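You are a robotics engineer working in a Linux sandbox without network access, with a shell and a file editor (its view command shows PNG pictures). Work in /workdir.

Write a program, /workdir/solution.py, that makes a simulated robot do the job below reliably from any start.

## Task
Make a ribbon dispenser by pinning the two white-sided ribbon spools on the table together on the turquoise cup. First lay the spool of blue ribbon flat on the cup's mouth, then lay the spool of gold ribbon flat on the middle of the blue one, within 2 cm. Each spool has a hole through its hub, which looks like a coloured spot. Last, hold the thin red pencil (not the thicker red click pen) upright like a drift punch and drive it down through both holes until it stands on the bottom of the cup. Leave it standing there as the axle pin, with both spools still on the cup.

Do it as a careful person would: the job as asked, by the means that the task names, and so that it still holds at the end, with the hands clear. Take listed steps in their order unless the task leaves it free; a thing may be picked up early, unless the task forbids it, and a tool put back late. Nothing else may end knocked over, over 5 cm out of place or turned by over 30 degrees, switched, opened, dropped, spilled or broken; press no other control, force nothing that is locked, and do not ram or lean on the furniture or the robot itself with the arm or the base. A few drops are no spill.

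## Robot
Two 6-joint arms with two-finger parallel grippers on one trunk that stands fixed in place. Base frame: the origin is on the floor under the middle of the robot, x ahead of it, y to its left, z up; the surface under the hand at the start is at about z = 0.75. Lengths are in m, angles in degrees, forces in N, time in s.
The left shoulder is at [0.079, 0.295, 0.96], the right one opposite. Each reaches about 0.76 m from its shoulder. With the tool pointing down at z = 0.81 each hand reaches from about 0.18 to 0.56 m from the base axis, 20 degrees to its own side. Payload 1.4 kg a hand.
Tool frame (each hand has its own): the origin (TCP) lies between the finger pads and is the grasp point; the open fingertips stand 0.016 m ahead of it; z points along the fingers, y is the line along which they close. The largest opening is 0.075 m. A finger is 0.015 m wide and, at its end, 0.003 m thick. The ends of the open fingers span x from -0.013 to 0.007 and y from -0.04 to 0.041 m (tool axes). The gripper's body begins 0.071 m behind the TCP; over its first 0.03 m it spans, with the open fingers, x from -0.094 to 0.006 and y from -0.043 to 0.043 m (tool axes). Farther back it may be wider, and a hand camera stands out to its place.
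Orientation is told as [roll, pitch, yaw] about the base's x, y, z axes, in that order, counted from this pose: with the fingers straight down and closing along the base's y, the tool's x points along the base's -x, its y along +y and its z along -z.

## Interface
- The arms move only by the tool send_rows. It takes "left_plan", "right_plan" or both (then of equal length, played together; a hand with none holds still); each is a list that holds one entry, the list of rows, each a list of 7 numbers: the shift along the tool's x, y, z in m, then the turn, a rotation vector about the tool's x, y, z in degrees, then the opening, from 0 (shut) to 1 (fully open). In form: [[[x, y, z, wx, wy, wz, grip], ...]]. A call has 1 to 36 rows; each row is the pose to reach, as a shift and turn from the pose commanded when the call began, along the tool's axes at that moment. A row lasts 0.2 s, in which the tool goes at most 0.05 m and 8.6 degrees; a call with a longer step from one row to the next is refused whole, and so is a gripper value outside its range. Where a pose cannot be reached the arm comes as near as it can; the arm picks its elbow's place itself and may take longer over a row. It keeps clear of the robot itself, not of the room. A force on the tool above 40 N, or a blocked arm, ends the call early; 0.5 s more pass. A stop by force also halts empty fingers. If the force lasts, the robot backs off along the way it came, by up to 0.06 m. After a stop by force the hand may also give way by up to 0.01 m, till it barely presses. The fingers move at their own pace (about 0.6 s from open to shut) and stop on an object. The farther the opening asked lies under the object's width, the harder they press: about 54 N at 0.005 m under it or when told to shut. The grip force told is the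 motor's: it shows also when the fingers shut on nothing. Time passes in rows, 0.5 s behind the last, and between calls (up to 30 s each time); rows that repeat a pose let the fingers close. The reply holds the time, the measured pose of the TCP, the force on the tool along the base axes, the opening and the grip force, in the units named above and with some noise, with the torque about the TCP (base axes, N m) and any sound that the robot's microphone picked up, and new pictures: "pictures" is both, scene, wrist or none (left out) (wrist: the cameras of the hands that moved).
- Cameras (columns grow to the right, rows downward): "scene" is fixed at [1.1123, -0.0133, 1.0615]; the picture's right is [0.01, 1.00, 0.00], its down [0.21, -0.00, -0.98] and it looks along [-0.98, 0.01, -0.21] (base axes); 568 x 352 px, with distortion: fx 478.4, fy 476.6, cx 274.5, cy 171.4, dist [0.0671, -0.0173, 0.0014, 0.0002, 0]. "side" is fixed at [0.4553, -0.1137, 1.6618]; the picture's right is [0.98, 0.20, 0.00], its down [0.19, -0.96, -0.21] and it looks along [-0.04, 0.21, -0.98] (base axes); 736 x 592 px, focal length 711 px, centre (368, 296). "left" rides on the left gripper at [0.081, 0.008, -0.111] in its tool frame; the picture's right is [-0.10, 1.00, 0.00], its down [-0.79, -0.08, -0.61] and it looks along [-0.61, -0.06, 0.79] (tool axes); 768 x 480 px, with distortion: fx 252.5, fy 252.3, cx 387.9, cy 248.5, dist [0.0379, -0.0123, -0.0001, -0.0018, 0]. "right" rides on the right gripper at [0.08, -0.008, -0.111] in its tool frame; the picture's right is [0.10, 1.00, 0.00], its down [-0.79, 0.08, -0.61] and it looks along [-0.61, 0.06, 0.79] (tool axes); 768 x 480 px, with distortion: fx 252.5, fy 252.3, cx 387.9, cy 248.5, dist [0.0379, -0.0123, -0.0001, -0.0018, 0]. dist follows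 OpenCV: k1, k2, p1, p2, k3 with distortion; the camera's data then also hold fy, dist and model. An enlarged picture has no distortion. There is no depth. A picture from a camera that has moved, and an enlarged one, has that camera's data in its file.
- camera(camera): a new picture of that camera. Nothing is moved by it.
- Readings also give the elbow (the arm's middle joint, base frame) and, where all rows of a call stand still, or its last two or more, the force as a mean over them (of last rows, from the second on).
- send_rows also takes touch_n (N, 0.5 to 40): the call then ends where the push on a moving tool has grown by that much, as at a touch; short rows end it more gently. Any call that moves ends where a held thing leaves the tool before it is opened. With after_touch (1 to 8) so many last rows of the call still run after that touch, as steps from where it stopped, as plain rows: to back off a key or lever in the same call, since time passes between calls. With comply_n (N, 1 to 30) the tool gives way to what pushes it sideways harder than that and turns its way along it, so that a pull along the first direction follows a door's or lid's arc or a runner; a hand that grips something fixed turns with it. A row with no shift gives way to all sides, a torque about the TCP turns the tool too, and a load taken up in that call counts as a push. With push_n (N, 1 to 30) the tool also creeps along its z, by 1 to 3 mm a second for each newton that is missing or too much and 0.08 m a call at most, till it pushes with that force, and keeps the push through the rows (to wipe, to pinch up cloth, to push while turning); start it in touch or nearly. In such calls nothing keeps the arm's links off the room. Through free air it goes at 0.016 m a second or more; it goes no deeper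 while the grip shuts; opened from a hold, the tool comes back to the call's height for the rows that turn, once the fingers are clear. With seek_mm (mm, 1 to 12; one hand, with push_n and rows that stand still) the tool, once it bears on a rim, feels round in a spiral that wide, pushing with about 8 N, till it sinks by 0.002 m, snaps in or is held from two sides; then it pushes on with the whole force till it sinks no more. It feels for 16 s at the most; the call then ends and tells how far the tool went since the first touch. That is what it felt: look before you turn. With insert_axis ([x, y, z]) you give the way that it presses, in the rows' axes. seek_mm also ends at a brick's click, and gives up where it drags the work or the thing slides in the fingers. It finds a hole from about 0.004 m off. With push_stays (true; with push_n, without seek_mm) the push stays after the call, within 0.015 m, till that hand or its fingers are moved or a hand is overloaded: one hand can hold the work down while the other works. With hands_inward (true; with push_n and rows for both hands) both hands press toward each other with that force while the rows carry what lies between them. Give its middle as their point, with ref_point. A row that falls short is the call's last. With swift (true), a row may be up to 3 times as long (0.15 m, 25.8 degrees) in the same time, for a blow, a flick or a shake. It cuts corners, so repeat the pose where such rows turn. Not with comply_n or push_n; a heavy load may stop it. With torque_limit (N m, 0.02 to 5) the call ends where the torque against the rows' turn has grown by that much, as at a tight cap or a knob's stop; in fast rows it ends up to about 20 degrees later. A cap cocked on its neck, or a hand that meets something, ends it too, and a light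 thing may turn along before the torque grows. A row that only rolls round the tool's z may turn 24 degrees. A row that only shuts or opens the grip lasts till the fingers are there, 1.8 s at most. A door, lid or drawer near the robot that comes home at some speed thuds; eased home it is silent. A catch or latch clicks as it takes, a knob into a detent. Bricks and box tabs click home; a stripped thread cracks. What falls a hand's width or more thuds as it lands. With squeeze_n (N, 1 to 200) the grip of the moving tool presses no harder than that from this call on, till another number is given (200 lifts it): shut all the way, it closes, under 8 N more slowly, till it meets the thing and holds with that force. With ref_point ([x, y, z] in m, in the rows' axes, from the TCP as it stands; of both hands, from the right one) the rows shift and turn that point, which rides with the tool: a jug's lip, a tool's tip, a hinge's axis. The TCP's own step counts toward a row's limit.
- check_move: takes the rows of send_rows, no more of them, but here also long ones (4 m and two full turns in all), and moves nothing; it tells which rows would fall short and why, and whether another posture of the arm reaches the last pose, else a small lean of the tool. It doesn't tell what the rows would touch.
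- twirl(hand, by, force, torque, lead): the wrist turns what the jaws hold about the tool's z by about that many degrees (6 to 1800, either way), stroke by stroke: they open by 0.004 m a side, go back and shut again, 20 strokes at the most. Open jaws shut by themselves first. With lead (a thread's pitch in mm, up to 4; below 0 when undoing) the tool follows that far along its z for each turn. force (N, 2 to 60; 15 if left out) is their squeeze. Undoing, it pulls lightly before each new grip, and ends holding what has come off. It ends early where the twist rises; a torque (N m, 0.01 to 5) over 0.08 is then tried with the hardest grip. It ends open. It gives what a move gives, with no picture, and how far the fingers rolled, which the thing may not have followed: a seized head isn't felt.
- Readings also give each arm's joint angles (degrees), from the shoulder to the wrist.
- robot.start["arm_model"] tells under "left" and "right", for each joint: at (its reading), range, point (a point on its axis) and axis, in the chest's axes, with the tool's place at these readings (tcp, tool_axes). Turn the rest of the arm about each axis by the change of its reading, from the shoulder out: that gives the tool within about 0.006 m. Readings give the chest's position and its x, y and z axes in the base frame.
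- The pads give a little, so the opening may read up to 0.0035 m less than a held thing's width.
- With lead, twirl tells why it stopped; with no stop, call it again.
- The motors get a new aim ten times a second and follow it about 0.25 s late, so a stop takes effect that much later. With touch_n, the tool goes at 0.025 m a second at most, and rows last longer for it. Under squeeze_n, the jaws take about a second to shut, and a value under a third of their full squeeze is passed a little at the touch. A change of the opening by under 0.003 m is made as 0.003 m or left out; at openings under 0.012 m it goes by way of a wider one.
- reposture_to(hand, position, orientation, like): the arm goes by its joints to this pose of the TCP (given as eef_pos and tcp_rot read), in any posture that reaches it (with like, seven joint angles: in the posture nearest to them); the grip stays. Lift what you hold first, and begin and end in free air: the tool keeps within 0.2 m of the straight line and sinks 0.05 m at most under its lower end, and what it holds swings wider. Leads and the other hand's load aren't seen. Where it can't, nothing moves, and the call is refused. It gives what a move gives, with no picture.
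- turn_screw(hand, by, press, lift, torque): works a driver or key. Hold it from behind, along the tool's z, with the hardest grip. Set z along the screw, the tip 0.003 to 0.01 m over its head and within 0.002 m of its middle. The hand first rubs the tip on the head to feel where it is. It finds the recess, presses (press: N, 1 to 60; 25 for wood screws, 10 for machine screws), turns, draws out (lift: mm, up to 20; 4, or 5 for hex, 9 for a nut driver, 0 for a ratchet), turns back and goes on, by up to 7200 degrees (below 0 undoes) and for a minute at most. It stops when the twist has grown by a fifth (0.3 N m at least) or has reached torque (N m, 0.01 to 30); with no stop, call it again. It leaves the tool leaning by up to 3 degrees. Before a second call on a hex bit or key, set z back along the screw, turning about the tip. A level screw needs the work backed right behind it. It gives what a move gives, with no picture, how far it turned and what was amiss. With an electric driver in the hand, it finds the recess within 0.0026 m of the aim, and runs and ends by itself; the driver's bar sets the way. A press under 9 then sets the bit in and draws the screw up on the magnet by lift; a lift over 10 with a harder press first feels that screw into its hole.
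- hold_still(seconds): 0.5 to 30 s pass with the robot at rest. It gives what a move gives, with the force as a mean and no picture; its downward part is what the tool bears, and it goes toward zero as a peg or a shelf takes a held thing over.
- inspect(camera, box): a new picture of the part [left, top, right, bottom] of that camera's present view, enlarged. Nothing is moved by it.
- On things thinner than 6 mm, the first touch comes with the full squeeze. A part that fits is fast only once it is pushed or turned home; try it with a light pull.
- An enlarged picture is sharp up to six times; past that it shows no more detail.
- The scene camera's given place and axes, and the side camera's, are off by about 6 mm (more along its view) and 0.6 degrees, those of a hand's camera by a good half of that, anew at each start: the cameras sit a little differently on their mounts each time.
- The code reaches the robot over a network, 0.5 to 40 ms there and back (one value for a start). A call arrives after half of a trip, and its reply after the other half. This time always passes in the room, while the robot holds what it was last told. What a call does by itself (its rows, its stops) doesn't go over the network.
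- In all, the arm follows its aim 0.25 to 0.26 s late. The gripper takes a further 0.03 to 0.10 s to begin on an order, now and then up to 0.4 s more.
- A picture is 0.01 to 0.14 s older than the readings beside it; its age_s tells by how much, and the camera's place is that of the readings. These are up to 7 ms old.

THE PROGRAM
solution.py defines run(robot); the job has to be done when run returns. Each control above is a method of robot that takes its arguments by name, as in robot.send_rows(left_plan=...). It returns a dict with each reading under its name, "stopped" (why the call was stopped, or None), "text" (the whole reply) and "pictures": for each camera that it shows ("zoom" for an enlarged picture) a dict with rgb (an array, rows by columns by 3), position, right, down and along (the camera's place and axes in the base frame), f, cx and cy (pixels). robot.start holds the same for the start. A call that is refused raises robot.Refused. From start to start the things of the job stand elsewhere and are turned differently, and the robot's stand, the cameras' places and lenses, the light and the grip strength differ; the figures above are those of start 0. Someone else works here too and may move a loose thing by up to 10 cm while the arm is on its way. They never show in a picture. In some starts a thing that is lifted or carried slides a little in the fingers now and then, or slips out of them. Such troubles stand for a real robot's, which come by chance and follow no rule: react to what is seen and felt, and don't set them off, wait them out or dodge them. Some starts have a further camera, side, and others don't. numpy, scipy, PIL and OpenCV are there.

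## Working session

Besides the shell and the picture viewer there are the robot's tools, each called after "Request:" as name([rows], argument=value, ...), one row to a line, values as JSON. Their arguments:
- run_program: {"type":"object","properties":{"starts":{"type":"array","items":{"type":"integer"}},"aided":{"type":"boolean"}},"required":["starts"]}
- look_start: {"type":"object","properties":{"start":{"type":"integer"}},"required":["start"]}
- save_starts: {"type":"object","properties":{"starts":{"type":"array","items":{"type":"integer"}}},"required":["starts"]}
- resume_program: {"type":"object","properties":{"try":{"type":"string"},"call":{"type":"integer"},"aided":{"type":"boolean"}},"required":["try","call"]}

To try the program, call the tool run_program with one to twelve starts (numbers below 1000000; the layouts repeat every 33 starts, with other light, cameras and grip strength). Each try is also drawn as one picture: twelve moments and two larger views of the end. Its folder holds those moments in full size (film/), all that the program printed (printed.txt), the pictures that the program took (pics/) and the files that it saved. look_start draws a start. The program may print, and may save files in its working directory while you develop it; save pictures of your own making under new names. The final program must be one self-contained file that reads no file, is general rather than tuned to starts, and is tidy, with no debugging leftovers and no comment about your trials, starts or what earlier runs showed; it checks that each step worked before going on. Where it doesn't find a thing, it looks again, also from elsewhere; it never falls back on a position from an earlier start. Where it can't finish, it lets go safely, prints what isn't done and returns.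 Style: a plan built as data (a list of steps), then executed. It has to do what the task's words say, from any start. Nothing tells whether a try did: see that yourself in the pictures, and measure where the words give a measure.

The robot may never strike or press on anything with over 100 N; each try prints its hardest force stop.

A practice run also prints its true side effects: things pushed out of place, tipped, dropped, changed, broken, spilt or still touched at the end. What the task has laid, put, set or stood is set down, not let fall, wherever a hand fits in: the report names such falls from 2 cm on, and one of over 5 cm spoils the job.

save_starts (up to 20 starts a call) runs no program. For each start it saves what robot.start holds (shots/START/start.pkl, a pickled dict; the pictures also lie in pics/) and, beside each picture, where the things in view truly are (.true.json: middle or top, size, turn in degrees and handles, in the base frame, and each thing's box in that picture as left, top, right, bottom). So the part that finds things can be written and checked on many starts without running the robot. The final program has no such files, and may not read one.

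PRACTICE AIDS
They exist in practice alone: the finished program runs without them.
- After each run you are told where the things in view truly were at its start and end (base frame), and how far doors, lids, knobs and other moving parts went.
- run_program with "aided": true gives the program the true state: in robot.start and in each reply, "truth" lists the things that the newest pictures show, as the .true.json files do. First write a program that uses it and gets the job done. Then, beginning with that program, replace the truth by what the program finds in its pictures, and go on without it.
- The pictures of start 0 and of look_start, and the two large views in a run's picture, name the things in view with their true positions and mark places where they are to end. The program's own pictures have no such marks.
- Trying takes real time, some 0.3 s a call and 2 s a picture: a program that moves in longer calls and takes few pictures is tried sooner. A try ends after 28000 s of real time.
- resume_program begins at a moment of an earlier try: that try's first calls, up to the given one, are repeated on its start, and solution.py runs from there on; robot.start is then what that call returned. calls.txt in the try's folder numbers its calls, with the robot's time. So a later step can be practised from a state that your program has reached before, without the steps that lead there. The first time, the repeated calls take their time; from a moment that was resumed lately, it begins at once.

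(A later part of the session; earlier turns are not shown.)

Request:
run_program(starts=[26,27,28,29,30,31,32])

```text
start 26: the program ran to its end; ended at 251 s after 167 calls; force stops 0; side effects: none; picture: runs/027_start26/film.png
truly, at the start (base frame, m): blue ribbon spool middle [0.39, 0.144, 0.768], turned -71.0 degrees; brush water cup middle [0.446, 0.036, 0.799], turned 116.0 degrees; gold ribbon spool middle [0.628, 0.149, 0.768], turned 165.0 degrees; pencil middle [0.451, -0.12, 0.76], turned -90.0 degrees; water cup top [0.446, 0.036, 0.76], turned 116.0 degrees; purple tasselled tag middle [0.41, 0.305, 0.832], turned -90.0 degrees; blue album back cover middle [0.457, 0.268, 0.814], turned to 0.0 degrees (shut 0.0, open 120.0); pocket album page middle [0.411, 0.3, 0.807], turned to 0.0 degrees (shut 0.0, open 120.0); winter mini album middle [0.416, 0.333, 0.821], turned -90.0 degrees; pale blue album page middle [0.444, 0.297, 0.813], turned to 0.0 degrees (shut 0.0, open 120.0); teal album cover middle [0.379, 0.342, 0.818], turned to -0.0 degrees (shut 0.0, open 150.0); lilac vellum scrap middle [0.336, 0.293, 0.756], its own corners [[0.315, 0.313, 0.756], [0.329, 0.284, 0.756], [0.355, 0.267, 0.756], [0.343, 0.307, 0.756]], 100% lying open; thick yarn strands middle [0.46, 0.345, 0.848], turned to -0.0 degrees (shut 0.0, open 170.0); silver yarn wrap middle [0.479, 0.339, 0.86], turned to 0.0 degrees (shut 0.0, open 170.0); long yarn tassel middle [0.481, 0.333, 0.83], turned to -0.0 degrees (shut 0.0, open 190.0); upper yarn knot middle [0.49, 0.356, 0.86], turned to 0.0 degrees (shut 0.0, open 190.0)
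truly, at the end (base frame, m): blue ribbon spool middle [0.448, 0.036, 0.853], turned -71.0 degrees; brush water cup middle [0.446, 0.036, 0.799], turned 116.0 degrees; gold ribbon spool middle [0.446, 0.036, 0.877], turned 134.0 degrees; pencil middle [0.444, 0.033, 0.846], turned 22.0 degrees; water cup top [0.446, 0.036, 0.76], turned 116.0 degrees; teal album cover middle [0.379, 0.342, 0.818], turned to -0.0 degrees (shut 0.0, open 150.0); thick yarn strands middle [0.46, 0.345, 0.848], turned to -0.0 degrees (shut 0.0, open 170.0); purple tasselled tag middle [0.41, 0.305, 0.832], turned -90.0 degrees; silver yarn wrap middle [0.479, 0.339, 0.86], turned to 0.0 degrees (shut 0.0, open 170.0); winter mini album middle [0.416, 0.333, 0.821], turned -90.0 degrees; upper yarn knot middle [0.49, 0.356, 0.86], turned to 0.0 degrees (shut 0.0, open 190.0); round album tag middle [0.406, 0.379, 0.802], turned to 0.0 degrees (shut 0.0, open 150.0); pocket album page middle [0.411, 0.3, 0.807], turned to 0.0 degrees (shut 0.0, open 120.0); pale blue album page middle [0.444, 0.297, 0.813], turned to 0.0 degrees (shut 0.0, open 120.0); long yarn tassel middle [0.481, 0.333, 0.83], turned to -0.0 degrees (shut 0.0, open 190.0); sheer ribbon end middle [0.509, 0.366, 0.835], its own corners [[0.508, 0.364, 0.856], [0.52, 0.371, 0.818], [0.509, 0.367, 0.815], [0.498, 0.362, 0.852]], 20% lying open
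truly, parts that move: blue album back cover turns from 0 (shut) to 120 (open) degrees: 0 at the start, 0 to 0 on the way, 0 at the end; pocket album page turns from 0 (shut) to 120 (open) degrees: 0 at the start, 0 to 0 on the way, 0 at the end; pale blue album page turns from 0 (shut) to 120 (open) degrees: 0 at the start, 0 to 0 on the way, 0 at the end; teal album cover turns from 0 (shut) to 150 (open) degrees: -0 at the start, -0 to -0 on the way, -0 at the end; thick yarn strands turns from 0 (shut) to 170 (open) degrees: -0 at the start, -0 to -0 on the way, -0 at the end; silver yarn wrap turns from 0 (shut) to 170 (open) degrees: 0 at the start, 0 to 0 on the way, 0 at the end; long yarn tassel turns from 0 (shut) to 190 (open) degrees: -0 at the start, -0 to -0 on the way, -0 at the end; upper yarn knot turns from 0 (shut) to 190 (open) degrees: 0 at the start, 0 to 0 on the way, 0 at the end

start 27: the program ran to its end; ended at 237 s after 151 calls; force stops 0; side effects: none; picture: runs/027_start27/film.png
truly, at the start (base frame, m): blue ribbon spool middle [0.395, -0.009, 0.768], turned -39.0 degrees; brush water cup middle [0.5, -0.05, 0.799], turned -90.0 degrees; gold ribbon spool middle [0.613, 0.108, 0.768], turned -21.0 degrees; pencil middle [0.501, -0.17, 0.76], turned -90.0 degrees; water cup top [0.5, -0.05, 0.76], turned -90.0 degrees; purple tasselled tag middle [0.46, 0.255, 0.832], turned -90.0 degrees; pocket album page middle [0.461, 0.25, 0.807], turned to 0.0 degrees (shut 0.0, open 120.0); lilac vellum scrap middle [0.386, 0.243, 0.756], its own corners [[0.365, 0.263, 0.756], [0.379, 0.234, 0.756], [0.405, 0.217, 0.756], [0.394, 0.257, 0.756]], 100% lying open; teal album cover middle [0.429, 0.292, 0.818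], turned to -0.0 degrees (shut 0.0, open 150.0); winter mini album middle [0.466, 0.283, 0.821], turned -90.0 degrees; blue album back cover middle [0.507, 0.218, 0.814], turned to 0.0 degrees (shut 0.0, open 120.0); pale blue album page middle [0.494, 0.247, 0.813], turned to 0.0 degrees (shut 0.0, open 120.0); thick yarn strands middle [0.511, 0.295, 0.848], turned to -0.0 degrees (shut 0.0, open 170.0); silver yarn wrap middle [0.53, 0.289, 0.86], turned to 0.0 degrees (shut 0.0, open 170.0); long yarn tassel middle [0.531, 0.283, 0.83], turned to -0.0 degrees (shut 0.0, open 190.0); round album tag middle [0.456, 0.329, 0.802], turned to 0.0 degrees (shut 0.0, open 150.0)
truly, at the end (base frame, m): blue ribbon spool middle [0.502, -0.05, 0.853], turned -46.0 degrees; brush water cup middle [0.5, -0.05, 0.799], turned -90.0 degrees; gold ribbon spool middle [0.501, -0.051, 0.877], turned -78.0 degrees; pencil middle [0.497, -0.051, 0.846], turned 14.0 degrees; water cup top [0.5, -0.05, 0.76], turned -90.0 degrees; teal album cover middle [0.429, 0.292, 0.818], turned to -0.0 degrees (shut 0.0, open 150.0); thick yarn strands middle [0.511, 0.295, 0.848], turned to -0.0 degrees (shut 0.0, open 170.0); winter mini album middle [0.466, 0.283, 0.821], turned -90.0 degrees; round album tag middle [0.456, 0.329, 0.802], turned to 0.0 degrees (shut 0.0, open 150.0); purple tasselled tag middle [0.46, 0.255, 0.832], turned -90.0 degrees; silver yarn wrap middle [0.53, 0.289, 0.86], turned to 0.0 degrees (shut 0.0, open 170.0); upper yarn knot middle [0.54, 0.306, 0.86], turned to 0.0 degrees (shut 0.0, open 190.0); pocket album page middle [0.461, 0.25, 0.807], turned to 0.0 degrees (shut 0.0, open 120.0); wide lace tail middle [0.427, 0.384, 0.765], its own corners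 [[0.44, 0.345, 0.775], [0.379, 0.402, 0.754], [0.419, 0.43, 0.75], [0.465, 0.359, 0.775]], 88% lying open; long yarn tassel middle [0.531, 0.283, 0.83], turned to -0.0 degrees (shut 0.0, open 190.0); pale blue album page middle [0.494, 0.247, 0.813], turned to 0.0 degrees (shut 0.0, open 120.0)
truly, parts that move: pocket album page turns from 0 (shut) to 120 (open) degrees: 0 at the start, 0 to 0 on the way, 0 at the end; teal album cover turns from 0 (shut) to 150 (open) degrees: -0 at the start, -0 to -0 on the way, -0 at the end; blue album back cover turns from 0 (shut) to 120 (open) degrees: 0 at the start, 0 to 0 on the way, 0 at the end; pale blue album page turns from 0 (shut) to 120 (open) degrees: 0 at the start, 0 to 0 on the way, 0 at the end; thick yarn strands turns from 0 (shut) to 170 (open) degrees: -0 at the start, -0 to -0 on the way, -0 at the end; silver yarn wrap turns from 0 (shut) to 170 (open) degrees: 0 at the start, 0 to 0 on the way, 0 at the end; long yarn tassel turns from 0 (shut) to 190 (open) degrees: -0 at the start, -0 to -0 on the way, -0 at the end; round album tag turns from 0 (shut) to 150 (open) degrees: 0 at the start, 0 to 0 on the way, 0 at the end

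start 28: the program ran to its end; ended at 379 s after 236 calls; force stops 0; side effects: none; picture: runs/027_start28/film.png
truly, at the start (base frame, m): blue ribbon spool middle [0.369, 0.129, 0.768], turned 148.0 degrees; brush water cup middle [0.439, 0.018, 0.799], turned -106.0 degrees; gold ribbon spool middle [0.558, 0.096, 0.768], turned 97.0 degrees; pencil middle [0.451, -0.17, 0.76], turned -90.0 degrees; water cup top [0.439, 0.018, 0.76], turned -106.0 degrees; purple tasselled tag middle [0.41, 0.255, 0.832], turned -90.0 degrees; pocket album page middle [0.411, 0.25, 0.807], turned to 0.0 degrees (shut 0.0, open 120.0); teal album cover middle [0.379, 0.292, 0.818], turned to -0.0 degrees (shut 0.0, open 150.0); winter mini album middle [0.416, 0.283, 0.821], turned -90.0 degrees; blue album back cover middle [0.457, 0.218, 0.814], turned to 0.0 degrees (shut 0.0, open 120.0); pale blue album page middle [0.444, 0.247, 0.813], turned to 0.0 degrees (shut 0.0, open 120.0); lilac vellum scrap middle [0.336, 0.243, 0.756], its own corners [[0.315, 0.263, 0.756], [0.329, 0.234, 0.756], [0.355, 0.217, 0.756], [0.344, 0.257, 0.756]], 100% lying open; thick yarn strands middle [0.461, 0.295, 0.848], turned to -0.0 degrees (shut 0.0, open 170.0); silver yarn wrap middle [0.48, 0.289, 0.86], turned to 0.0 degrees (shut 0.0, open 170.0); long yarn tassel middle [0.481, 0.283, 0.83], turned to -0.0 degrees (shut 0.0, open 190.0); round album tag middle [0.406, 0.329, 0.802], turned to 0.0 degrees (shut 0.0, open 150.0)
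truly, at the end (base frame, m): blue ribbon spool middle [0.439, 0.017, 0.853], turned 121.0 degrees; brush water cup middle [0.439, 0.018, 0.799], turned -106.0 degrees; gold ribbon spool middle [0.437, 0.018, 0.877], turned 150.0 degrees; pencil middle [0.443, 0.017, 0.846], turned 170.0 degrees; water cup top [0.439, 0.018, 0.76], turned -106.0 degrees; teal album cover middle [0.379, 0.292, 0.818], turned to -0.0 degrees (shut 0.0, open 150.0); thick yarn strands middle [0.461, 0.295, 0.848], turned to -0.0 degrees (shut 0.0, open 170.0); silver yarn wrap middle [0.48, 0.289, 0.86], turned to 0.0 degrees (shut 0.0, open 170.0); upper yarn knot middle [0.49, 0.306, 0.86], turned to 0.0 degrees (shut 0.0, open 190.0); round album tag middle [0.406, 0.329, 0.802], turned to 0.0 degrees (shut 0.0, open 150.0); winter mini album middle [0.416, 0.283, 0.821], turned -90.0 degrees; purple tasselled tag middle [0.41, 0.255, 0.832], turned -90.0 degrees; pocket album page middle [0.411, 0.25, 0.807], turned to 0.0 degrees (shut 0.0, open 120.0); long yarn tassel middle [0.481, 0.283, 0.83], turned to -0.0 degrees (shut 0.0, open 190.0); sheer ribbon end middle [0.509, 0.316, 0.835], its own corners [[0.508, 0.314, 0.856], [0.52, 0.321, 0.818], [0.509, 0.317, 0.815], [0.498, 0.312, 0.852]], 20% lying open; pale blue album page middle [0.444, 0.247, 0.813], turned to 0.0 degrees (shut 0.0, open 120.0)
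truly, parts that move: pocket album page turns from 0 (shut) to 120 (open) degrees: 0 at the start, 0 to 0 on the way, 0 at the end; teal album cover turns from 0 (shut) to 150 (open) degrees: -0 at the start, -0 to -0 on the way, -0 at the end; blue album back cover turns from 0 (shut) to 120 (open) degrees: 0 at the start, 0 to 0 on the way, 0 at the end; pale blue album page turns from 0 (shut) to 120 (open) degrees: 0 at the start, 0 to 0 on the way, 0 at the end; thick yarn strands turns from 0 (shut) to 170 (open) degrees: -0 at the start, -0 to -0 on the way, -0 at the end; silver yarn wrap turns from 0 (shut) to 170 (open) degrees: 0 at the start, 0 to 0 on the way, 0 at the end; long yarn tassel turns from 0 (shut) to 190 (open) degrees: -0 at the start, -0 to -0 on the way, -0 at the end; round album tag turns from 0 (shut) to 150 (open) degrees: 0 at the start, 0 to 0 on the way, 0 at the end
looking again for: gold
stopped in row 5 (right hand): the held thing left the tool; the commanded pose is now the measured one

start 29: the program ran to its end; ended at 232 s after 160 calls; force stops 0; side effects: none; picture: runs/027_start29/film.png
truly, at the start (base frame, m): blue ribbon spool middle [0.471, 0.095, 0.768], turned -64.0 degrees; brush water cup middle [0.581, -0.031, 0.799], turned 155.0 degrees; gold ribbon spool middle [0.624, 0.087, 0.768], turned 6.0 degrees; pencil middle [0.451, -0.12, 0.76], turned -90.0 degrees; water cup top [0.581, -0.031, 0.76], turned 155.0 degrees; purple tasselled tag middle [0.41, 0.305, 0.832], turned -90.0 degrees; blue album back cover middle [0.457, 0.268, 0.814], turned to 0.0 degrees (shut 0.0, open 120.0); pocket album page middle [0.411, 0.3, 0.807], turned to 0.0 degrees (shut 0.0, open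 120.0); pale blue album page middle [0.444, 0.297, 0.813], turned to 0.0 degrees (shut 0.0, open 120.0); winter mini album middle [0.416, 0.333, 0.821], turned -90.0 degrees; teal album cover middle [0.38, 0.342, 0.818], turned to -0.0 degrees (shut 0.0, open 150.0); lilac vellum scrap middle [0.336, 0.293, 0.756], its own corners [[0.315, 0.313, 0.756], [0.329, 0.284, 0.756], [0.355, 0.267, 0.756], [0.344, 0.307, 0.756]], 100% lying open; silver yarn wrap middle [0.48, 0.339, 0.86], turned to 0.0 degrees (shut 0.0, open 170.0); thick yarn strands middle [0.461, 0.345, 0.848], turned to -0.0 degrees (shut 0.0, open 170.0); long yarn tassel middle [0.481, 0.333, 0.83], turned to -0.0 degrees (shut 0.0, open 190.0); upper yarn knot middle [0.49, 0.356, 0.86], turned to 0.0 degrees (shut 0.0, open 190.0)
truly, at the end (base frame, m): blue ribbon spool middle [0.581, -0.031, 0.853], turned -74.0 degrees; brush water cup middle [0.581, -0.031, 0.799], turned 155.0 degrees; gold ribbon spool middle [0.58, -0.031, 0.877], turned 46.0 degrees; pencil middle [0.582, -0.035, 0.846], turned 105.0 degrees; water cup top [0.581, -0.031, 0.76], turned 155.0 degrees; teal album cover middle [0.38, 0.342, 0.818], turned to -0.0 degrees (shut 0.0, open 150.0); thick yarn strands middle [0.461, 0.345, 0.848], turned to -0.0 degrees (shut 0.0, open 170.0); silver yarn wrap middle [0.48, 0.339, 0.86], turned to 0.0 degrees (shut 0.0, open 170.0); purple tasselled tag middle [0.41, 0.305, 0.832], turned -90.0 degrees; winter mini album middle [0.416, 0.333, 0.821], turned -90.0 degrees; upper yarn knot middle [0.49, 0.356, 0.86], turned to 0.0 degrees (shut 0.0, open 190.0); round album tag middle [0.406, 0.379, 0.802], turned to 0.0 degrees (shut 0.0, open 150.0); pocket album page middle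 [0.411, 0.3, 0.807], turned to 0.0 degrees (shut 0.0, open 120.0); long yarn tassel middle [0.481, 0.333, 0.83], turned to -0.0 degrees (shut 0.0, open 190.0); pale blue album page middle [0.444, 0.297, 0.813], turned to 0.0 degrees (shut 0.0, open 120.0); blue album back cover middle [0.457, 0.268, 0.814], turned to 0.0 degrees (shut 0.0, open 120.0)
truly, parts that move: blue album back cover turns from 0 (shut) to 120 (open) degrees: 0 at the start, 0 to 0 on the way, 0 at the end; pocket album page turns from 0 (shut) to 120 (open) degrees: 0 at the start, 0 to 0 on the way, 0 at the end; pale blue album page turns from 0 (shut) to 120 (open) degrees: 0 at the start, 0 to 0 on the way, 0 at the end; teal album cover turns from 0 (shut) to 150 (open) degrees: -0 at the start, -0 to -0 on the way, -0 at the end; silver yarn wrap turns from 0 (shut) to 170 (open) degrees: 0 at the start, 0 to 0 on the way, 0 at the end; thick yarn strands turns from 0 (shut) to 170 (open) degrees: -0 at the start, -0 to -0 on the way, -0 at the end; long yarn tassel turns from 0 (shut) to 190 (open) degrees: -0 at the start, -0 to -0 on the way, -0 at the end; upper yarn knot turns from 0 (shut) to 190 (open) degrees: 0 at the start, 0 to 0 on the way, 0 at the end

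start 30: the program ran to its end; ended at 267 s after 184 calls; force stops 0; side effects: none; picture: runs/027_start30/film.png
truly, at the start (base frame, m): blue ribbon spool middle [0.389, 0.062, 0.768], turned 105.0 degrees; brush water cup middle [0.406, -0.034, 0.799], turned -1.0 degrees; gold ribbon spool middle [0.516, 0.121, 0.768], turned 58.0 degrees; pencil middle [0.501, -0.17, 0.76], turned -90.0 degrees; water cup top [0.406, -0.034, 0.76], turned -1.0 degrees; purple tasselled tag middle [0.46, 0.255, 0.832], turned -90.0 degrees; teal album cover middle [0.429, 0.292, 0.818], turned to -0.0 degrees (shut 0.0, open 150.0); lilac vellum scrap middle [0.386, 0.243, 0.756], its own corners [[0.365, 0.263, 0.756], [0.379, 0.234, 0.756], [0.405, 0.217, 0.756], [0.394, 0.257, 0.756]], 100% lying open; pocket album page middle [0.461, 0.25, 0.807], turned to 0.0 degrees (shut 0.0, open 120.0); winter mini album middle [0.466, 0.283, 0.821], turned -90.0 degrees; blue album back cover middle [0.507, 0.218, 0.814], turned to 0.0 degrees (shut 0.0, open 120.0); pale blue album page middle [0.494, 0.247, 0.813], turned to 0.0 degrees (shut 0.0, open 120.0); thick yarn strands middle [0.511, 0.295, 0.848], turned to -0.0 degrees (shut 0.0, open 170.0); silver yarn wrap middle [0.53, 0.289, 0.86], turned to 0.0 degrees (shut 0.0, open 170.0); round album tag middle [0.456, 0.329, 0.802], turned to 0.0 degrees (shut 0.0, open 150.0); long yarn tassel middle [0.531, 0.283, 0.83], turned to -0.0 degrees (shut 0.0, open 190.0)
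truly, at the end (base frame, m): blue ribbon spool middle [0.407, -0.033, 0.853], turned 119.0 degrees; brush water cup middle [0.406, -0.036, 0.799], turned -2.0 degrees; gold ribbon spool middle [0.408, -0.031, 0.877], turned 48.0 degrees; pencil middle [0.408, -0.034, 0.846], turned 56.0 degrees; water cup top [0.406, -0.036, 0.76], turned -2.0 degrees; teal album cover middle [0.429, 0.292, 0.818], turned to -0.0 degrees (shut 0.0, open 150.0); winter mini album middle [0.466, 0.283, 0.821], turned -90.0 degrees; round album tag middle [0.456, 0.329, 0.802], turned to 0.0 degrees (shut 0.0, open 150.0); thick yarn strands middle [0.511, 0.295, 0.848], turned to -0.0 degrees (shut 0.0, open 170.0); purple tasselled tag middle [0.46, 0.255, 0.832], turned -90.0 degrees; silver yarn wrap middle [0.53, 0.289, 0.86], turned to 0.0 degrees (shut 0.0, open 170.0); upper yarn knot middle [0.54, 0.306, 0.86], turned to 0.0 degrees (shut 0.0, open 190.0); pocket album page middle [0.461, 0.25, 0.807], turned to 0.0 degrees (shut 0.0, open 120.0); wide lace tail middle [0.427, 0.384, 0.765], its own corners [[0.44, 0.345, 0.775], [0.379, 0.402, 0.754], [0.419, 0.43, 0.75], [0.465, 0.359, 0.775]], 88% lying open; long yarn tassel middle [0.531, 0.283, 0.83], turned to -0.0 degrees (shut 0.0, open 190.0); pale blue album page middle [0.494, 0.247, 0.813], turned to 0.0 degrees (shut 0.0, open 120.0)
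truly, parts that move: teal album cover turns from 0 (shut) to 150 (open) degrees: -0 at the start, -0 to -0 on the way, -0 at the end; pocket album page turns from 0 (shut) to 120 (open) degrees: 0 at the start, 0 to 0 on the way, 0 at the end; blue album back cover turns from 0 (shut) to 120 (open) degrees: 0 at the start, 0 to 0 on the way, 0 at the end; pale blue album page turns from 0 (shut) to 120 (open) degrees: 0 at the start, 0 to 0 on the way, 0 at the end; thick yarn strands turns from 0 (shut) to 170 (open) degrees: -0 at the start, -0 to -0 on the way, -0 at the end; silver yarn wrap turns from 0 (shut) to 170 (open) degrees: 0 at the start, 0 to 0 on the way, 0 at the end; round album tag turns from 0 (shut) to 150 (open) degrees: 0 at the start, 0 to 0 on the way, 0 at the end; long yarn tassel turns from 0 (shut) to 190 (open) degrees: -0 at the start, -0 to -0 on the way, -0 at the end
things about the blue are not as they were
looking again for: pencil

start 31: the program ran to its end; ended at 244 s after 162 calls; force stops 0; side effects: none; picture: runs/027_start31/film.png
truly, at the start (base frame, m): blue ribbon spool middle [0.341, 0.034, 0.768], turned 56.0 degrees; brush water cup middle [0.387, -0.078, 0.799], turned -167.0 degrees; gold ribbon spool middle [0.468, 0.062, 0.768], turned 27.0 degrees; pencil middle [0.451, -0.12, 0.76], turned -90.0 degrees; water cup top [0.387, -0.078, 0.76], turned -167.0 degrees; purple tasselled tag middle [0.41, 0.305, 0.832], turned -90.0 degrees; blue album back cover middle [0.457, 0.268, 0.814], turned to 0.0 degrees (shut 0.0, open 120.0); pocket album page middle [0.411, 0.3, 0.807], turned to 0.0 degrees (shut 0.0, open 120.0); lilac vellum scrap middle [0.336, 0.293, 0.756],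 its own corners [[0.315, 0.313, 0.756], [0.329, 0.284, 0.756], [0.355, 0.267, 0.756], [0.344, 0.307, 0.756]], 100% lying open; winter mini album middle [0.416, 0.333, 0.821], turned -90.0 degrees; pale blue album page middle [0.444, 0.297, 0.813], turned to 0.0 degrees (shut 0.0, open 120.0); teal album cover middle [0.38, 0.342, 0.818], turned to -0.0 degrees (shut 0.0, open 150.0); thick yarn strands middle [0.461, 0.345, 0.848], turned to -0.0 degrees (shut 0.0, open 170.0); silver yarn wrap middle [0.48, 0.339, 0.86], turned to 0.0 degrees (shut 0.0, open 170.0); navy powdered tag middle [0.485, -0.4, 0.751], turned 6.0 degrees; long yarn tassel middle [0.481, 0.333, 0.83], turned to -0.0 degrees (shut 0.0, open 190.0)
truly, at the end (base frame, m): blue ribbon spool middle [0.387, -0.077, 0.853], turned 86.0 degrees; brush water cup middle [0.387, -0.078, 0.799], turned -167.0 degrees; gold ribbon spool middle [0.388, -0.08, 0.877], turned 57.0 degrees; pencil middle [0.384, -0.082, 0.846], turned 27.0 degrees; water cup top [0.387, -0.078, 0.76], turned -167.0 degrees; teal album cover middle [0.38, 0.342, 0.818], turned to -0.0 degrees (shut 0.0, open 150.0); purple tasselled tag middle [0.41, 0.305, 0.832], turned -90.0 degrees; silver yarn wrap middle [0.48, 0.339, 0.86], turned to 0.0 degrees (shut 0.0, open 170.0); winter mini album middle [0.416, 0.333, 0.821], turned -90.0 degrees; pocket album page middle [0.411, 0.3, 0.807], turned to 0.0 degrees (shut 0.0, open 120.0); long yarn tassel middle [0.481, 0.333, 0.83], turned to -0.0 degrees (shut 0.0, open 190.0); pale blue album page middle [0.444, 0.297, 0.813], turned to 0.0 degrees (shut 0.0, open 120.0); sheer ribbon end middle [0.509, 0.366, 0.835], its own corners [[0.508, 0.364, 0.856], [0.52, 0.371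, 0.818], [0.509, 0.367, 0.815], [0.498, 0.362, 0.852]], 20% lying open; blue album back cover middle [0.457, 0.268, 0.814], turned to 0.0 degrees (shut 0.0, open 120.0); lilac vellum scrap middle [0.336, 0.293, 0.756], its own corners [[0.315, 0.313, 0.756], [0.329, 0.284, 0.756], [0.355, 0.267, 0.756], [0.344, 0.307, 0.756]], 100% lying open; lower yarn knot middle [0.473, 0.373, 0.772], turned to -0.0 degrees (shut 0.0, open 190.0)
truly, parts that move: blue album back cover turns from 0 (shut) to 120 (open) degrees: 0 at the start, 0 to 0 on the way, 0 at the end; pocket album page turns from 0 (shut) to 120 (open) degrees: 0 at the start, 0 to 0 on the way, 0 at the end; pale blue album page turns from 0 (shut) to 120 (open) degrees: 0 at the start, 0 to 0 on the way, 0 at the end; teal album cover turns from 0 (shut) to 150 (open) degrees: -0 at the start, -0 to -0 on the way, -0 at the end; thick yarn strands turns from 0 (shut) to 170 (open) degrees: -0 at the start, -0 to -0 on the way, -0 at the end; silver yarn wrap turns from 0 (shut) to 170 (open) degrees: 0 at the start, 0 to 0 on the way, 0 at the end; long yarn tassel turns from 0 (shut) to 190 (open) degrees: -0 at the start, -0 to -0 on the way, -0 at the end; upper yarn knot turns from 0 (shut) to 190 (open) degrees: 0 at the start, 0 to 0 on the way, 0 at the end

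start 32: the program ran to its end; ended at 260 s after 182 calls; force stops 0; side effects: none; picture: runs/027_start32/film.png
truly, at the start (base frame, m): blue ribbon spool middle [0.342, -0.022, 0.768], turned -22.0 degrees; brush water cup middle [0.45, -0.05, 0.799], turned -90.0 degrees; gold ribbon spool middle [0.526, 0.135, 0.768], turned -81.0 degrees; pencil middle [0.451, -0.17, 0.76], turned -90.0 degrees; water cup top [0.45, -0.05, 0.76], turned -90.0 degrees; purple tasselled tag middle [0.41, 0.255, 0.832], turned -90.0 degrees; blue album back cover middle [0.457, 0.218, 0.814], turned to 0.0 degrees (shut 0.0, open 120.0); pocket album page middle [0.411, 0.25, 0.807], turned to 0.0 degrees (shut 0.0, open 120.0); pale blue album page middle [0.444, 0.247, 0.813], turned to 0.0 degrees (shut 0.0, open 120.0); winter mini album middle [0.416, 0.283, 0.821], turned -90.0 degrees; teal album cover middle [0.379, 0.292, 0.818], turned to -0.0 degrees (shut 0.0, open 150.0); lilac vellum scrap middle [0.336, 0.243, 0.756], its own corners [[0.315, 0.263, 0.756], [0.329, 0.234, 0.756], [0.355, 0.217, 0.756], [0.344, 0.257, 0.756]], 100% lying open; thick yarn strands middle [0.461, 0.295, 0.848], turned to -0.0 degrees (shut 0.0, open 170.0); silver yarn wrap middle [0.48, 0.289, 0.86], turned to 0.0 degrees (shut 0.0, open 170.0); long yarn tassel middle [0.481, 0.283, 0.83], turned to -0.0 degrees (shut 0.0, open 190.0); upper yarn knot middle [0.49, 0.306, 0.86], turned to 0.0 degrees (shut 0.0, open 190.0)
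truly, at the end (base frame, m): blue ribbon spool middle [0.45, -0.048, 0.853], turned 29.0 degrees; brush water cup middle [0.45, -0.05, 0.799], turned -90.0 degrees; gold ribbon spool middle [0.45, -0.048, 0.877], turned -156.0 degrees; pencil middle [0.448, -0.05, 0.846], turned 32.0 degrees; water cup top [0.45, -0.05, 0.76], turned -90.0 degrees; teal album cover middle [0.379, 0.292, 0.818], turned to -0.0 degrees (shut 0.0, open 150.0); thick yarn strands middle [0.461, 0.295, 0.848], turned to -0.0 degrees (shut 0.0, open 170.0); round album tag middle [0.406, 0.329, 0.802], turned to 0.0 degrees (shut 0.0, open 150.0); silver yarn wrap middle [0.48, 0.289, 0.86], turned to 0.0 degrees (shut 0.0, open 170.0); winter mini album middle [0.416, 0.283, 0.821], turned -90.0 degrees; upper yarn knot middle [0.49, 0.306, 0.86], turned to 0.0 degrees (shut 0.0, open 190.0); purple tasselled tag middle [0.41, 0.255, 0.832], turned -90.0 degrees; pocket album page middle [0.411, 0.25, 0.807], turned to 0.0 degrees (shut 0.0, open 120.0); wide lace tail middle [0.377, 0.384, 0.765], its own corners [[0.39, 0.345, 0.775], [0.329, 0.402, 0.754], [0.369, 0.43, 0.75], [0.415, 0.359, 0.775]], 88% lying open; long yarn tassel middle [0.481, 0.283, 0.83], turned to -0.0 degrees (shut 0.0, open 190.0); pale blue album page middle [0.444, 0.247, 0.813], turned to 0.0 degrees (shut 0.0, open 120.0)
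truly, parts that move: blue album back cover turns from 0 (shut) to 120 (open) degrees: 0 at the start, 0 to 0 on the way, 0 at the end; pocket album page turns from 0 (shut) to 120 (open) degrees: 0 at the start, 0 to 0 on the way, 0 at the end; pale blue album page turns from 0 (shut) to 120 (open) degrees: 0 at the start, 0 to 0 on the way, 0 at the end; teal album cover turns from 0 (shut) to 150 (open) degrees: -0 at the start, -0 to -0 on the way, -0 at the end; thick yarn strands turns from 0 (shut) to 170 (open) degrees: -0 at the start, -0 to -0 on the way, -0 at the end; silver yarn wrap turns from 0 (shut) to 170 (open) degrees: 0 at the start, 0 to 0 on the way, 0 at the end; long yarn tassel turns from 0 (shut) to 190 (open) degrees: -0 at the start, -0 to -0 on the way, -0 at the end; upper yarn knot turns from 0 (shut) to 190 (open) degrees: 0 at the start, 0 to 0 on the way, 0 at the end
things about the gold are not as they were
things about the gold are not as they were
```

View /workdir/runs/027_start28/film.png

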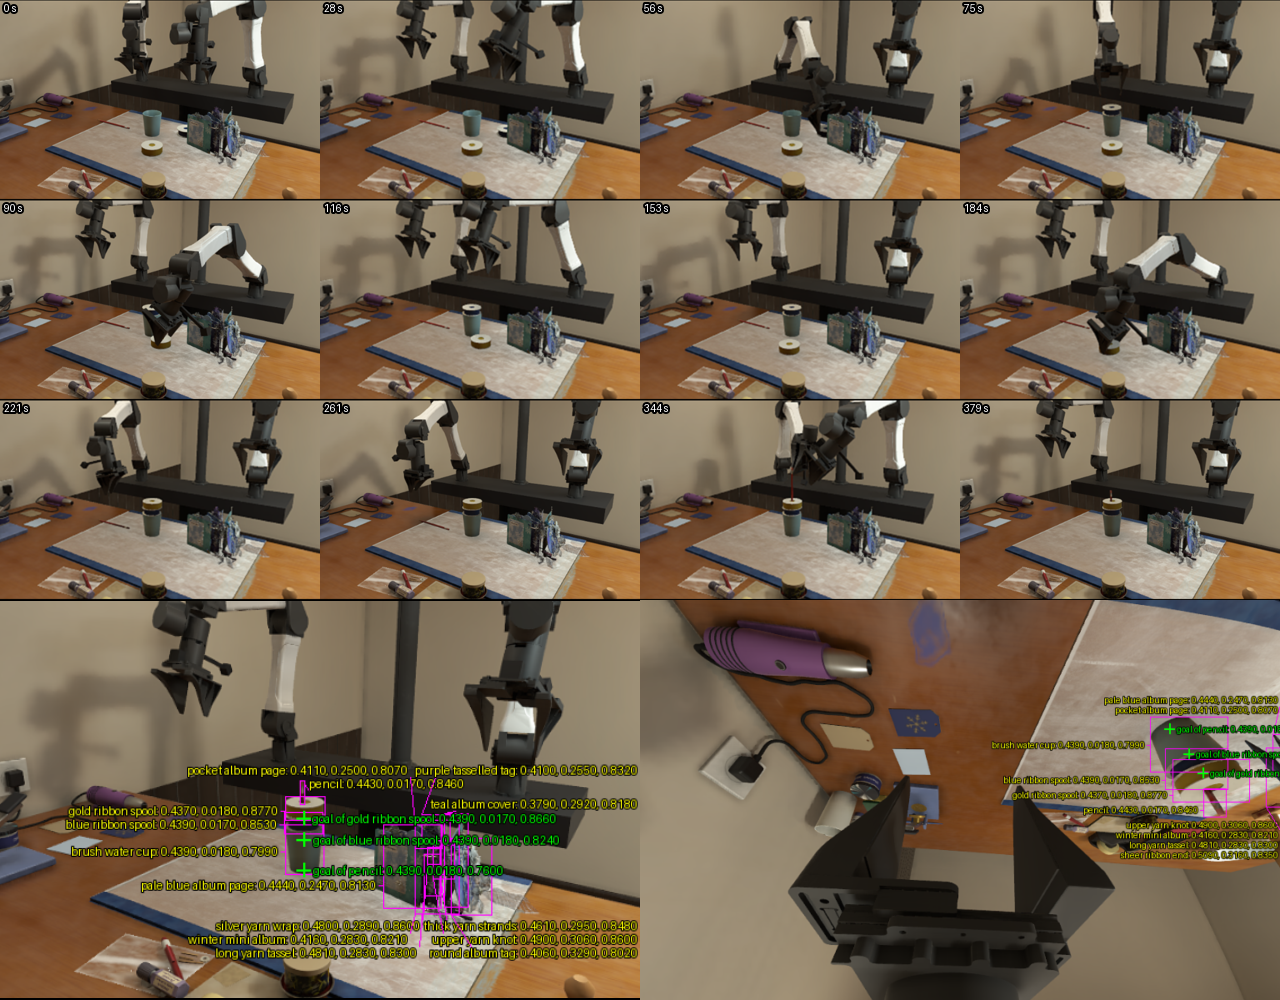

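```bash
cd /workdir && cat runs/027_start28/printed.txt; ls runs/027_start28 runs/027_start28/film; cut -c1-200 runs/027_start28/calls.txt | head -250
```

```text
looking again for: gold
stopped in row 5 (right hand): the held thing left the tool; the commanded pose is now the measured one
runs/027_start28:
calls.txt
film
film.png
pics
printed.txt
solution.py

runs/027_start28/film:
00_0s.png
01_28s.png
02_56s.png
03_75s.png
04_90s.png
05_116s.png
06_153s.png
07_184s.png
08_221s.png
09_261s.png
10_344s.png
11_379s.png
1 3.5 s send_rows
2 6.2 s send_rows
3 6.3 s camera
4 10.2 s send_rows
5 10.3 s camera
6 13.6 s send_rows
7 13.6 s camera
8 18.1 s send_rows
9 20.6 s send_rows
10 20.7 s camera
11 24.5 s send_rows
12 24.5 s camera
13 28.2 s send_rows
14 28.3 s camera
15 28.9 s camera
16 33.2 s send_rows
17 40.3 s send_rows
18 40.3 s camera
19 40.8 s camera
20 43.2 s send_rows
21 43.2 s camera
22 44.1 s camera
23 44.3 s inspect
24 46.8 s send_rows
25 47.9 s send_rows
26 49.0 s send_rows
27 50.2 s send_rows
28 51.3 s send_rows
29 51.4 s inspect
30 53.4 s send_rows
31 53.5 s inspect
32 55.7 s send_rows
33 58.0 s send_rows
34 59.4 s send_rows
35 63.1 s send_rows
36 63.1 s camera
37 63.7 s camera
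38 63.9 s inspect
39 65.8 s send_rows
40 67.2 s send_rows
41 67.2 s inspect
42 68.7 s send_rows
43 68.8 s inspect
44 71.0 s send_rows
45 73.2 s send_rows
46 74.7 s send_rows
47 74.8 s inspect
48 79.9 s send_rows
49 85.5 s send_rows
50 85.5 s camera
51 86.2 s camera
52 89.1 s send_rows
53 89.2 s camera
54 89.8 s camera
55 95.0 s send_rows
56 97.4 s send_rows
57 97.4 s camera
58 101.4 s send_rows
59 101.4 s camera
60 104.7 s send_rows
61 104.7 s camera
62 109.0 s send_rows
63 111.6 s send_rows
64 111.6 s camera
65 115.6 s send_rows
66 115.6 s camera
67 120.6 s send_rows
68 123.6 s send_rows
69 123.6 s camera
70 124.2 s camera
71 126.7 s send_rows
72 126.7 s camera
73 127.5 s camera
74 127.7 s inspect
75 130.2 s send_rows
76 130.2 s inspect
77 131.7 s send_rows
78 133.0 s send_rows
79 134.9 s send_rows
80 136.7 s send_rows
81 138.4 s send_rows
82 140.2 s send_rows
83 141.3 s send_rows
84 143.6 s send_rows
85 148.4 s send_rows
86 150.8 s send_rows
87 153.1 s send_rows
88 153.2 s camera
89 157.2 s send_rows
90 157.3 s camera
91 160.7 s send_rows
92 160.7 s camera
93 165.2 s send_rows
94 171.1 s send_rows
95 171.1 s camera
96 171.6 s camera
97 174.3 s send_rows
98 174.3 s camera
99 174.9 s camera
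100 175.1 s inspect
101 177.6 s send_rows
102 178.7 s send_rows
103 179.9 s send_rows
104 181.0 s send_rows
105 182.2 s send_rows
106 182.2 s inspect
107 184.2 s send_rows
108 185.4 s send_rows
109 186.7 s send_rows
110 186.8 s inspect
111 189.0 s send_rows
112 191.0 s send_rows
113 196.2 s send_rows
114 196.2 s camera
115 196.6 s camera
116 196.7 s inspect
117 198.7 s send_rows
118 200.0 s send_rows
119 200.1 s inspect
120 201.6 s send_rows
121 201.6 s inspect
122 203.9 s send_rows
123 205.8 s send_rows
124 207.3 s send_rows
125 207.4 s inspect
126 213.2 s send_rows
127 216.7 s send_rows
128 221.4 s send_rows
129 221.4 s camera
130 221.8 s camera
131 225.2 s send_rows
132 226.3 s send_rows
133 227.5 s send_rows
134 227.5 s inspect
135 228.9 s send_rows
136 228.9 s inspect
137 230.3 s send_rows
138 231.5 s send_rows
139 232.6 s send_rows
140 233.7 s send_rows
141 236.5 s send_rows
142 238.6 s send_rows
143 239.8 s send_rows
144 242.0 s send_rows
145 244.1 s send_rows
146 247.8 s send_rows
147 250.1 s send_rows
148 250.2 s camera
149 256.3 s send_rows
150 260.2 s send_rows
151 260.2 s camera
152 260.6 s camera
153 263.3 s send_rows
154 264.5 s send_rows
155 264.5 s inspect
156 265.9 s send_rows
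157 267.0 s send_rows
158 268.2 s send_rows
159 268.2 s inspect
160 269.8 s send_rows
161 270.9 s send_rows
162 272.3 s send_rows
163 273.8 s send_rows
164 275.2 s send_rows
165 277.9 s send_rows
166 280.0 s send_rows
167 285.1 s send_rows
168 286.6 s send_rows
169 287.8 s send_rows
170 288.9 s send_rows
171 291.5 s send_rows
172 293.6 s send_rows
173 297.1 s send_rows
174 297.1 s camera
175 297.5 s camera
176 300.1 s send_rows
177 301.3 s send_rows
178 301.3 s inspect
179 302.7 s send_rows
180 302.7 s inspect
181 304.1 s send_rows
182 305.3 s send_rows
183 306.4 s send_rows
184 309.1 s send_rows
185 311.3 s send_rows
186 319.4 s send_rows
187 320.7 s send_rows
188 325.6 s send_rows
189 325.6 s camera
190 326.0 s camera
191 326.2 s inspect
192 326.4 s inspect
193 326.5 s inspect
194 327.9 s send_rows
195 329.3 s send_rows
196 330.6 s send_rows
197 330.7 s inspect
198 330.8 s inspect
199 332.4 s send_rows
200 333.8 s send_rows
201 335.1 s send_rows
202 335.2 s inspect
203 335.3 s inspect
204 336.7 s send_rows
205 338.1 s send_rows
206 339.4 s send_rows
207 340.7 s send_rows
208 340.8 s inspect
209 340.9 s inspect
210 342.1 s send_rows
211 342.2 s inspect
212 342.3 s inspect
213 343.9 s send_rows
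214 345.3 s send_rows
215 346.6 s send_rows
216 348.0 s send_rows
217 348.0 s inspect
218 348.1 s inspect
219 349.6 s send_rows
220 350.9 s send_rows
221 352.2 s send_rows
222 353.6 s send_rows
223 354.7 s send_rows
224 356.1 s send_rows
225 357.6 s send_rows
226 358.7 s send_rows
227 359.9 s send_rows
228 361.0 s send_rows
229 363.1 s send_rows
230 366.5 s send_rows
231 366.5 s inspect
232 366.7 s camera
233 367.3 s camera
234 372.7 s send_rows
235 374.8 s send_rows
236 379.1 s send_rows
```

```bash
cd /workdir && ls runs/027_start28/pics | grep png | tr '\n' ' '; echo; python3 - <<'E'
from PIL import Image, ImageDraw
import glob
runs=[f'runs/026_start{s}' for s in range(20,26)]+[f'runs/027_start{s}' for s in range(26,33)]
W=Image.new('RGB',(5*320,3*300))
for i,r in enumerate(runs):
    f=sorted(glob.glob(r+'/film/*.png'))[-1]
    im=Image.open(f).convert('RGB')
    w,h=im.size
    c=im.crop((int(w*.25),0,int(w*.85),int(h*.9))).resize((320,300))
    ImageDraw.Draw(c).text((4,4),r[-7:],fill=(255,255,0))
    W.paste(c,((i%5)*320,(i//5)*300))
W.save('/tmp/ends.png'); print(im.size)
E
for r in runs/026_start2? runs/027_start*; do echo "== $r: $(tr '\n' '|' < $r/printed.txt)"; done
```

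```text
000_left.png 000_right.png 000_scene.png 000_side.png 004_right.png 006_right.png 009_right.png 013_left.png 015_left.png 018_left.png 019_scene.png 023_right.png 024_scene.png 026_right.png 027_scene.png 028_zoom.png 035_zoom.png 037_zoom.png 044_right.png 045_scene.png 046_zoom.png 049_zoom.png 052_zoom.png 057_zoom.png 062_left.png 063_scene.png 065_left.png 066_scene.png 070_right.png 073_right.png 075_right.png 079_left.png 082_left.png 086_left.png 087_scene.png 089_left.png 090_scene.png 091_zoom.png 093_zoom.png 108_right.png 110_right.png 112_right.png 116_left.png 117_scene.png 119_left.png 120_scene.png 121_zoom.png 127_zoom.png 132_zoom.png 137_left.png 138_scene.png 139_zoom.png 142_zoom.png 144_zoom.png 149_zoom.png 154_right.png 155_scene.png 159_zoom.png 161_zoom.png 175_right.png 178_right.png 179_scene.png 182_zoom.png 186_zoom.png 203_right.png 204_scene.png 207_zoom.png 209_zoom.png 219_left.png 220_scene.png 221_zoom.png 222_zoom.png 223_zoom.png 227_zoom.png 228_zoom.png 232_zoom.png 233_zoom.png 238_zoom.png 239_zoom.png 241_zoom.png 242_zoom.png 248_zoom.png 249_zoom.png 263_zoom.png 264_left.png 265_scene.png 
(640, 400)
== runs/026_start20: things about the blue are not as they were|
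== runs/026_start21: looking again for: pencil|
== runs/026_start22: looking again for: blue|
== runs/026_start23: things about the blue are not as they were|
== runs/026_start24: 
== runs/026_start25: things about the gold are not as they were|
== runs/027_start26: 
== runs/027_start27: 
== runs/027_start28: looking again for: gold|stopped in row 5 (right hand): the held thing left the tool; the commanded pose is now the measured one|
== runs/027_start29: 
== runs/027_start30: things about the blue are not as they were|looking again for: pencil|
== runs/027_start31: 
== runs/027_start32: things about the gold are not as they were|things about the gold are not as they were|
```

View /tmp/ends.png

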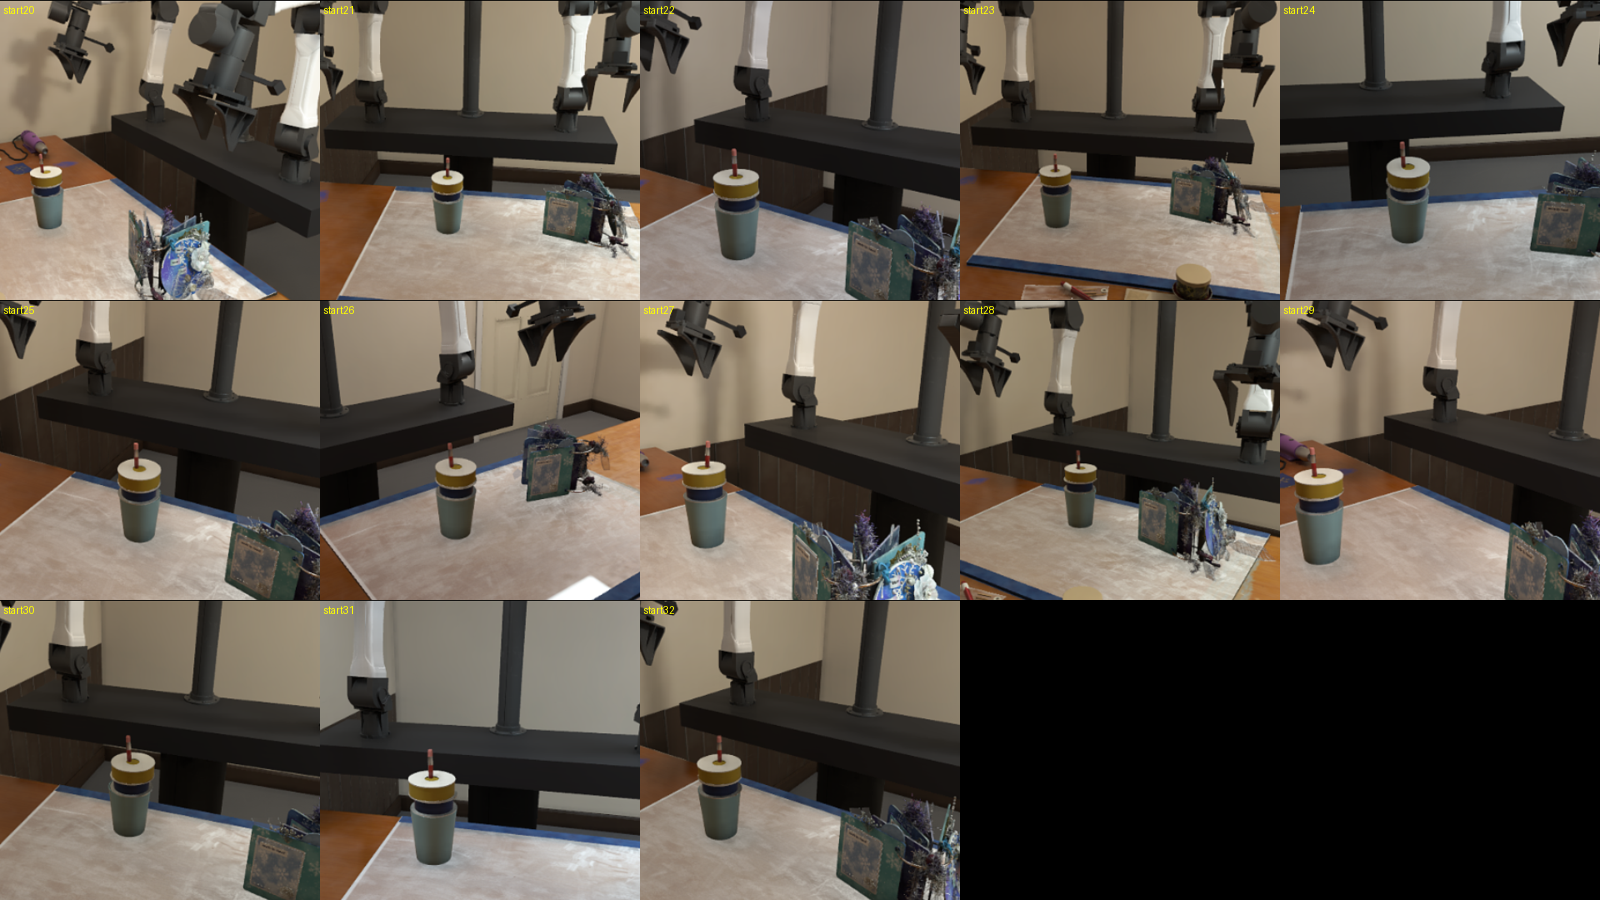

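```bash
cd /workdir && python3 - <<'E'
from PIL import Image, ImageDraw
p='runs/027_start28/pics/'
names=['063_scene','066_scene','090_scene','093_zoom','117_scene','120_scene','154_right','161_zoom','175_right','178_right','179_scene','204_scene']
W=Image.new('RGB',(4*400,3*260))
for i,n in enumerate(names):
    im=Image.open(p+n+'.png').convert('RGB').resize((400,260))
    ImageDraw.Draw(im).text((4,4),n,fill=(255,255,0))
    W.paste(im,((i%4)*400,(i//4)*260))
W.save('/tmp/s28.png')
E
grep -n "def \(drag\|relay\|lay_pencil\|shift\)" solution.py; sed -n '/^def run/,$p' solution.py; python3 dev/lint.py; md5sum solution.py runs/027_start28/solution.py
```

```text
971:def dragging_grips(name):
1066:def relay_moves(table, name, takes, grips, onward_options):
1084:def dragging_moves(table, name, slack):
1444:    def drag_spool(self, move):
def run(robot):
    job = Job(robot)

    def steps_left():
        return [step for step in PLAN if not step.is_done(job.things, step.thing, step.support)]

    setbacks, upset = 0, False
    for _ in range(MOST_ROUNDS):
        try:
            if upset:
                job.recover()
                upset = False
            job.survey()
            if not steps_left() or setbacks >= MOST_SETBACKS:
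                break
            step = steps_left()[0]
            if not {step.thing, step.support} <= {*job.things, *job.held()}:
                raise Setback(f'cannot find all that is needed to {step.title}')
            step.action(job, step.thing, step.support)
        except Replan as change:
            print(change)
        except Exception as trouble:
            print(trouble)
            setbacks, upset = setbacks + 1, True
            if setbacks > MOST_SETBACKS + 1:
                break
    for clear_away in (job.empty_hands, *(partial(job.park, hand) for hand in job.hands)):
        try:
            clear_away()
        except Exception as trouble:
            print(trouble)
    for step in steps_left():
        print('Not done:', step.title)
lines 1799 long []
unused ['_', '__init__']
blank runs [] ends "rint('Not done:', step.title)\n"
89797cbc8ac378fdaa48358f6fc88cce  solution.py
89797cbc8ac378fdaa48358f6fc88cce  runs/027_start28/solution.py
```

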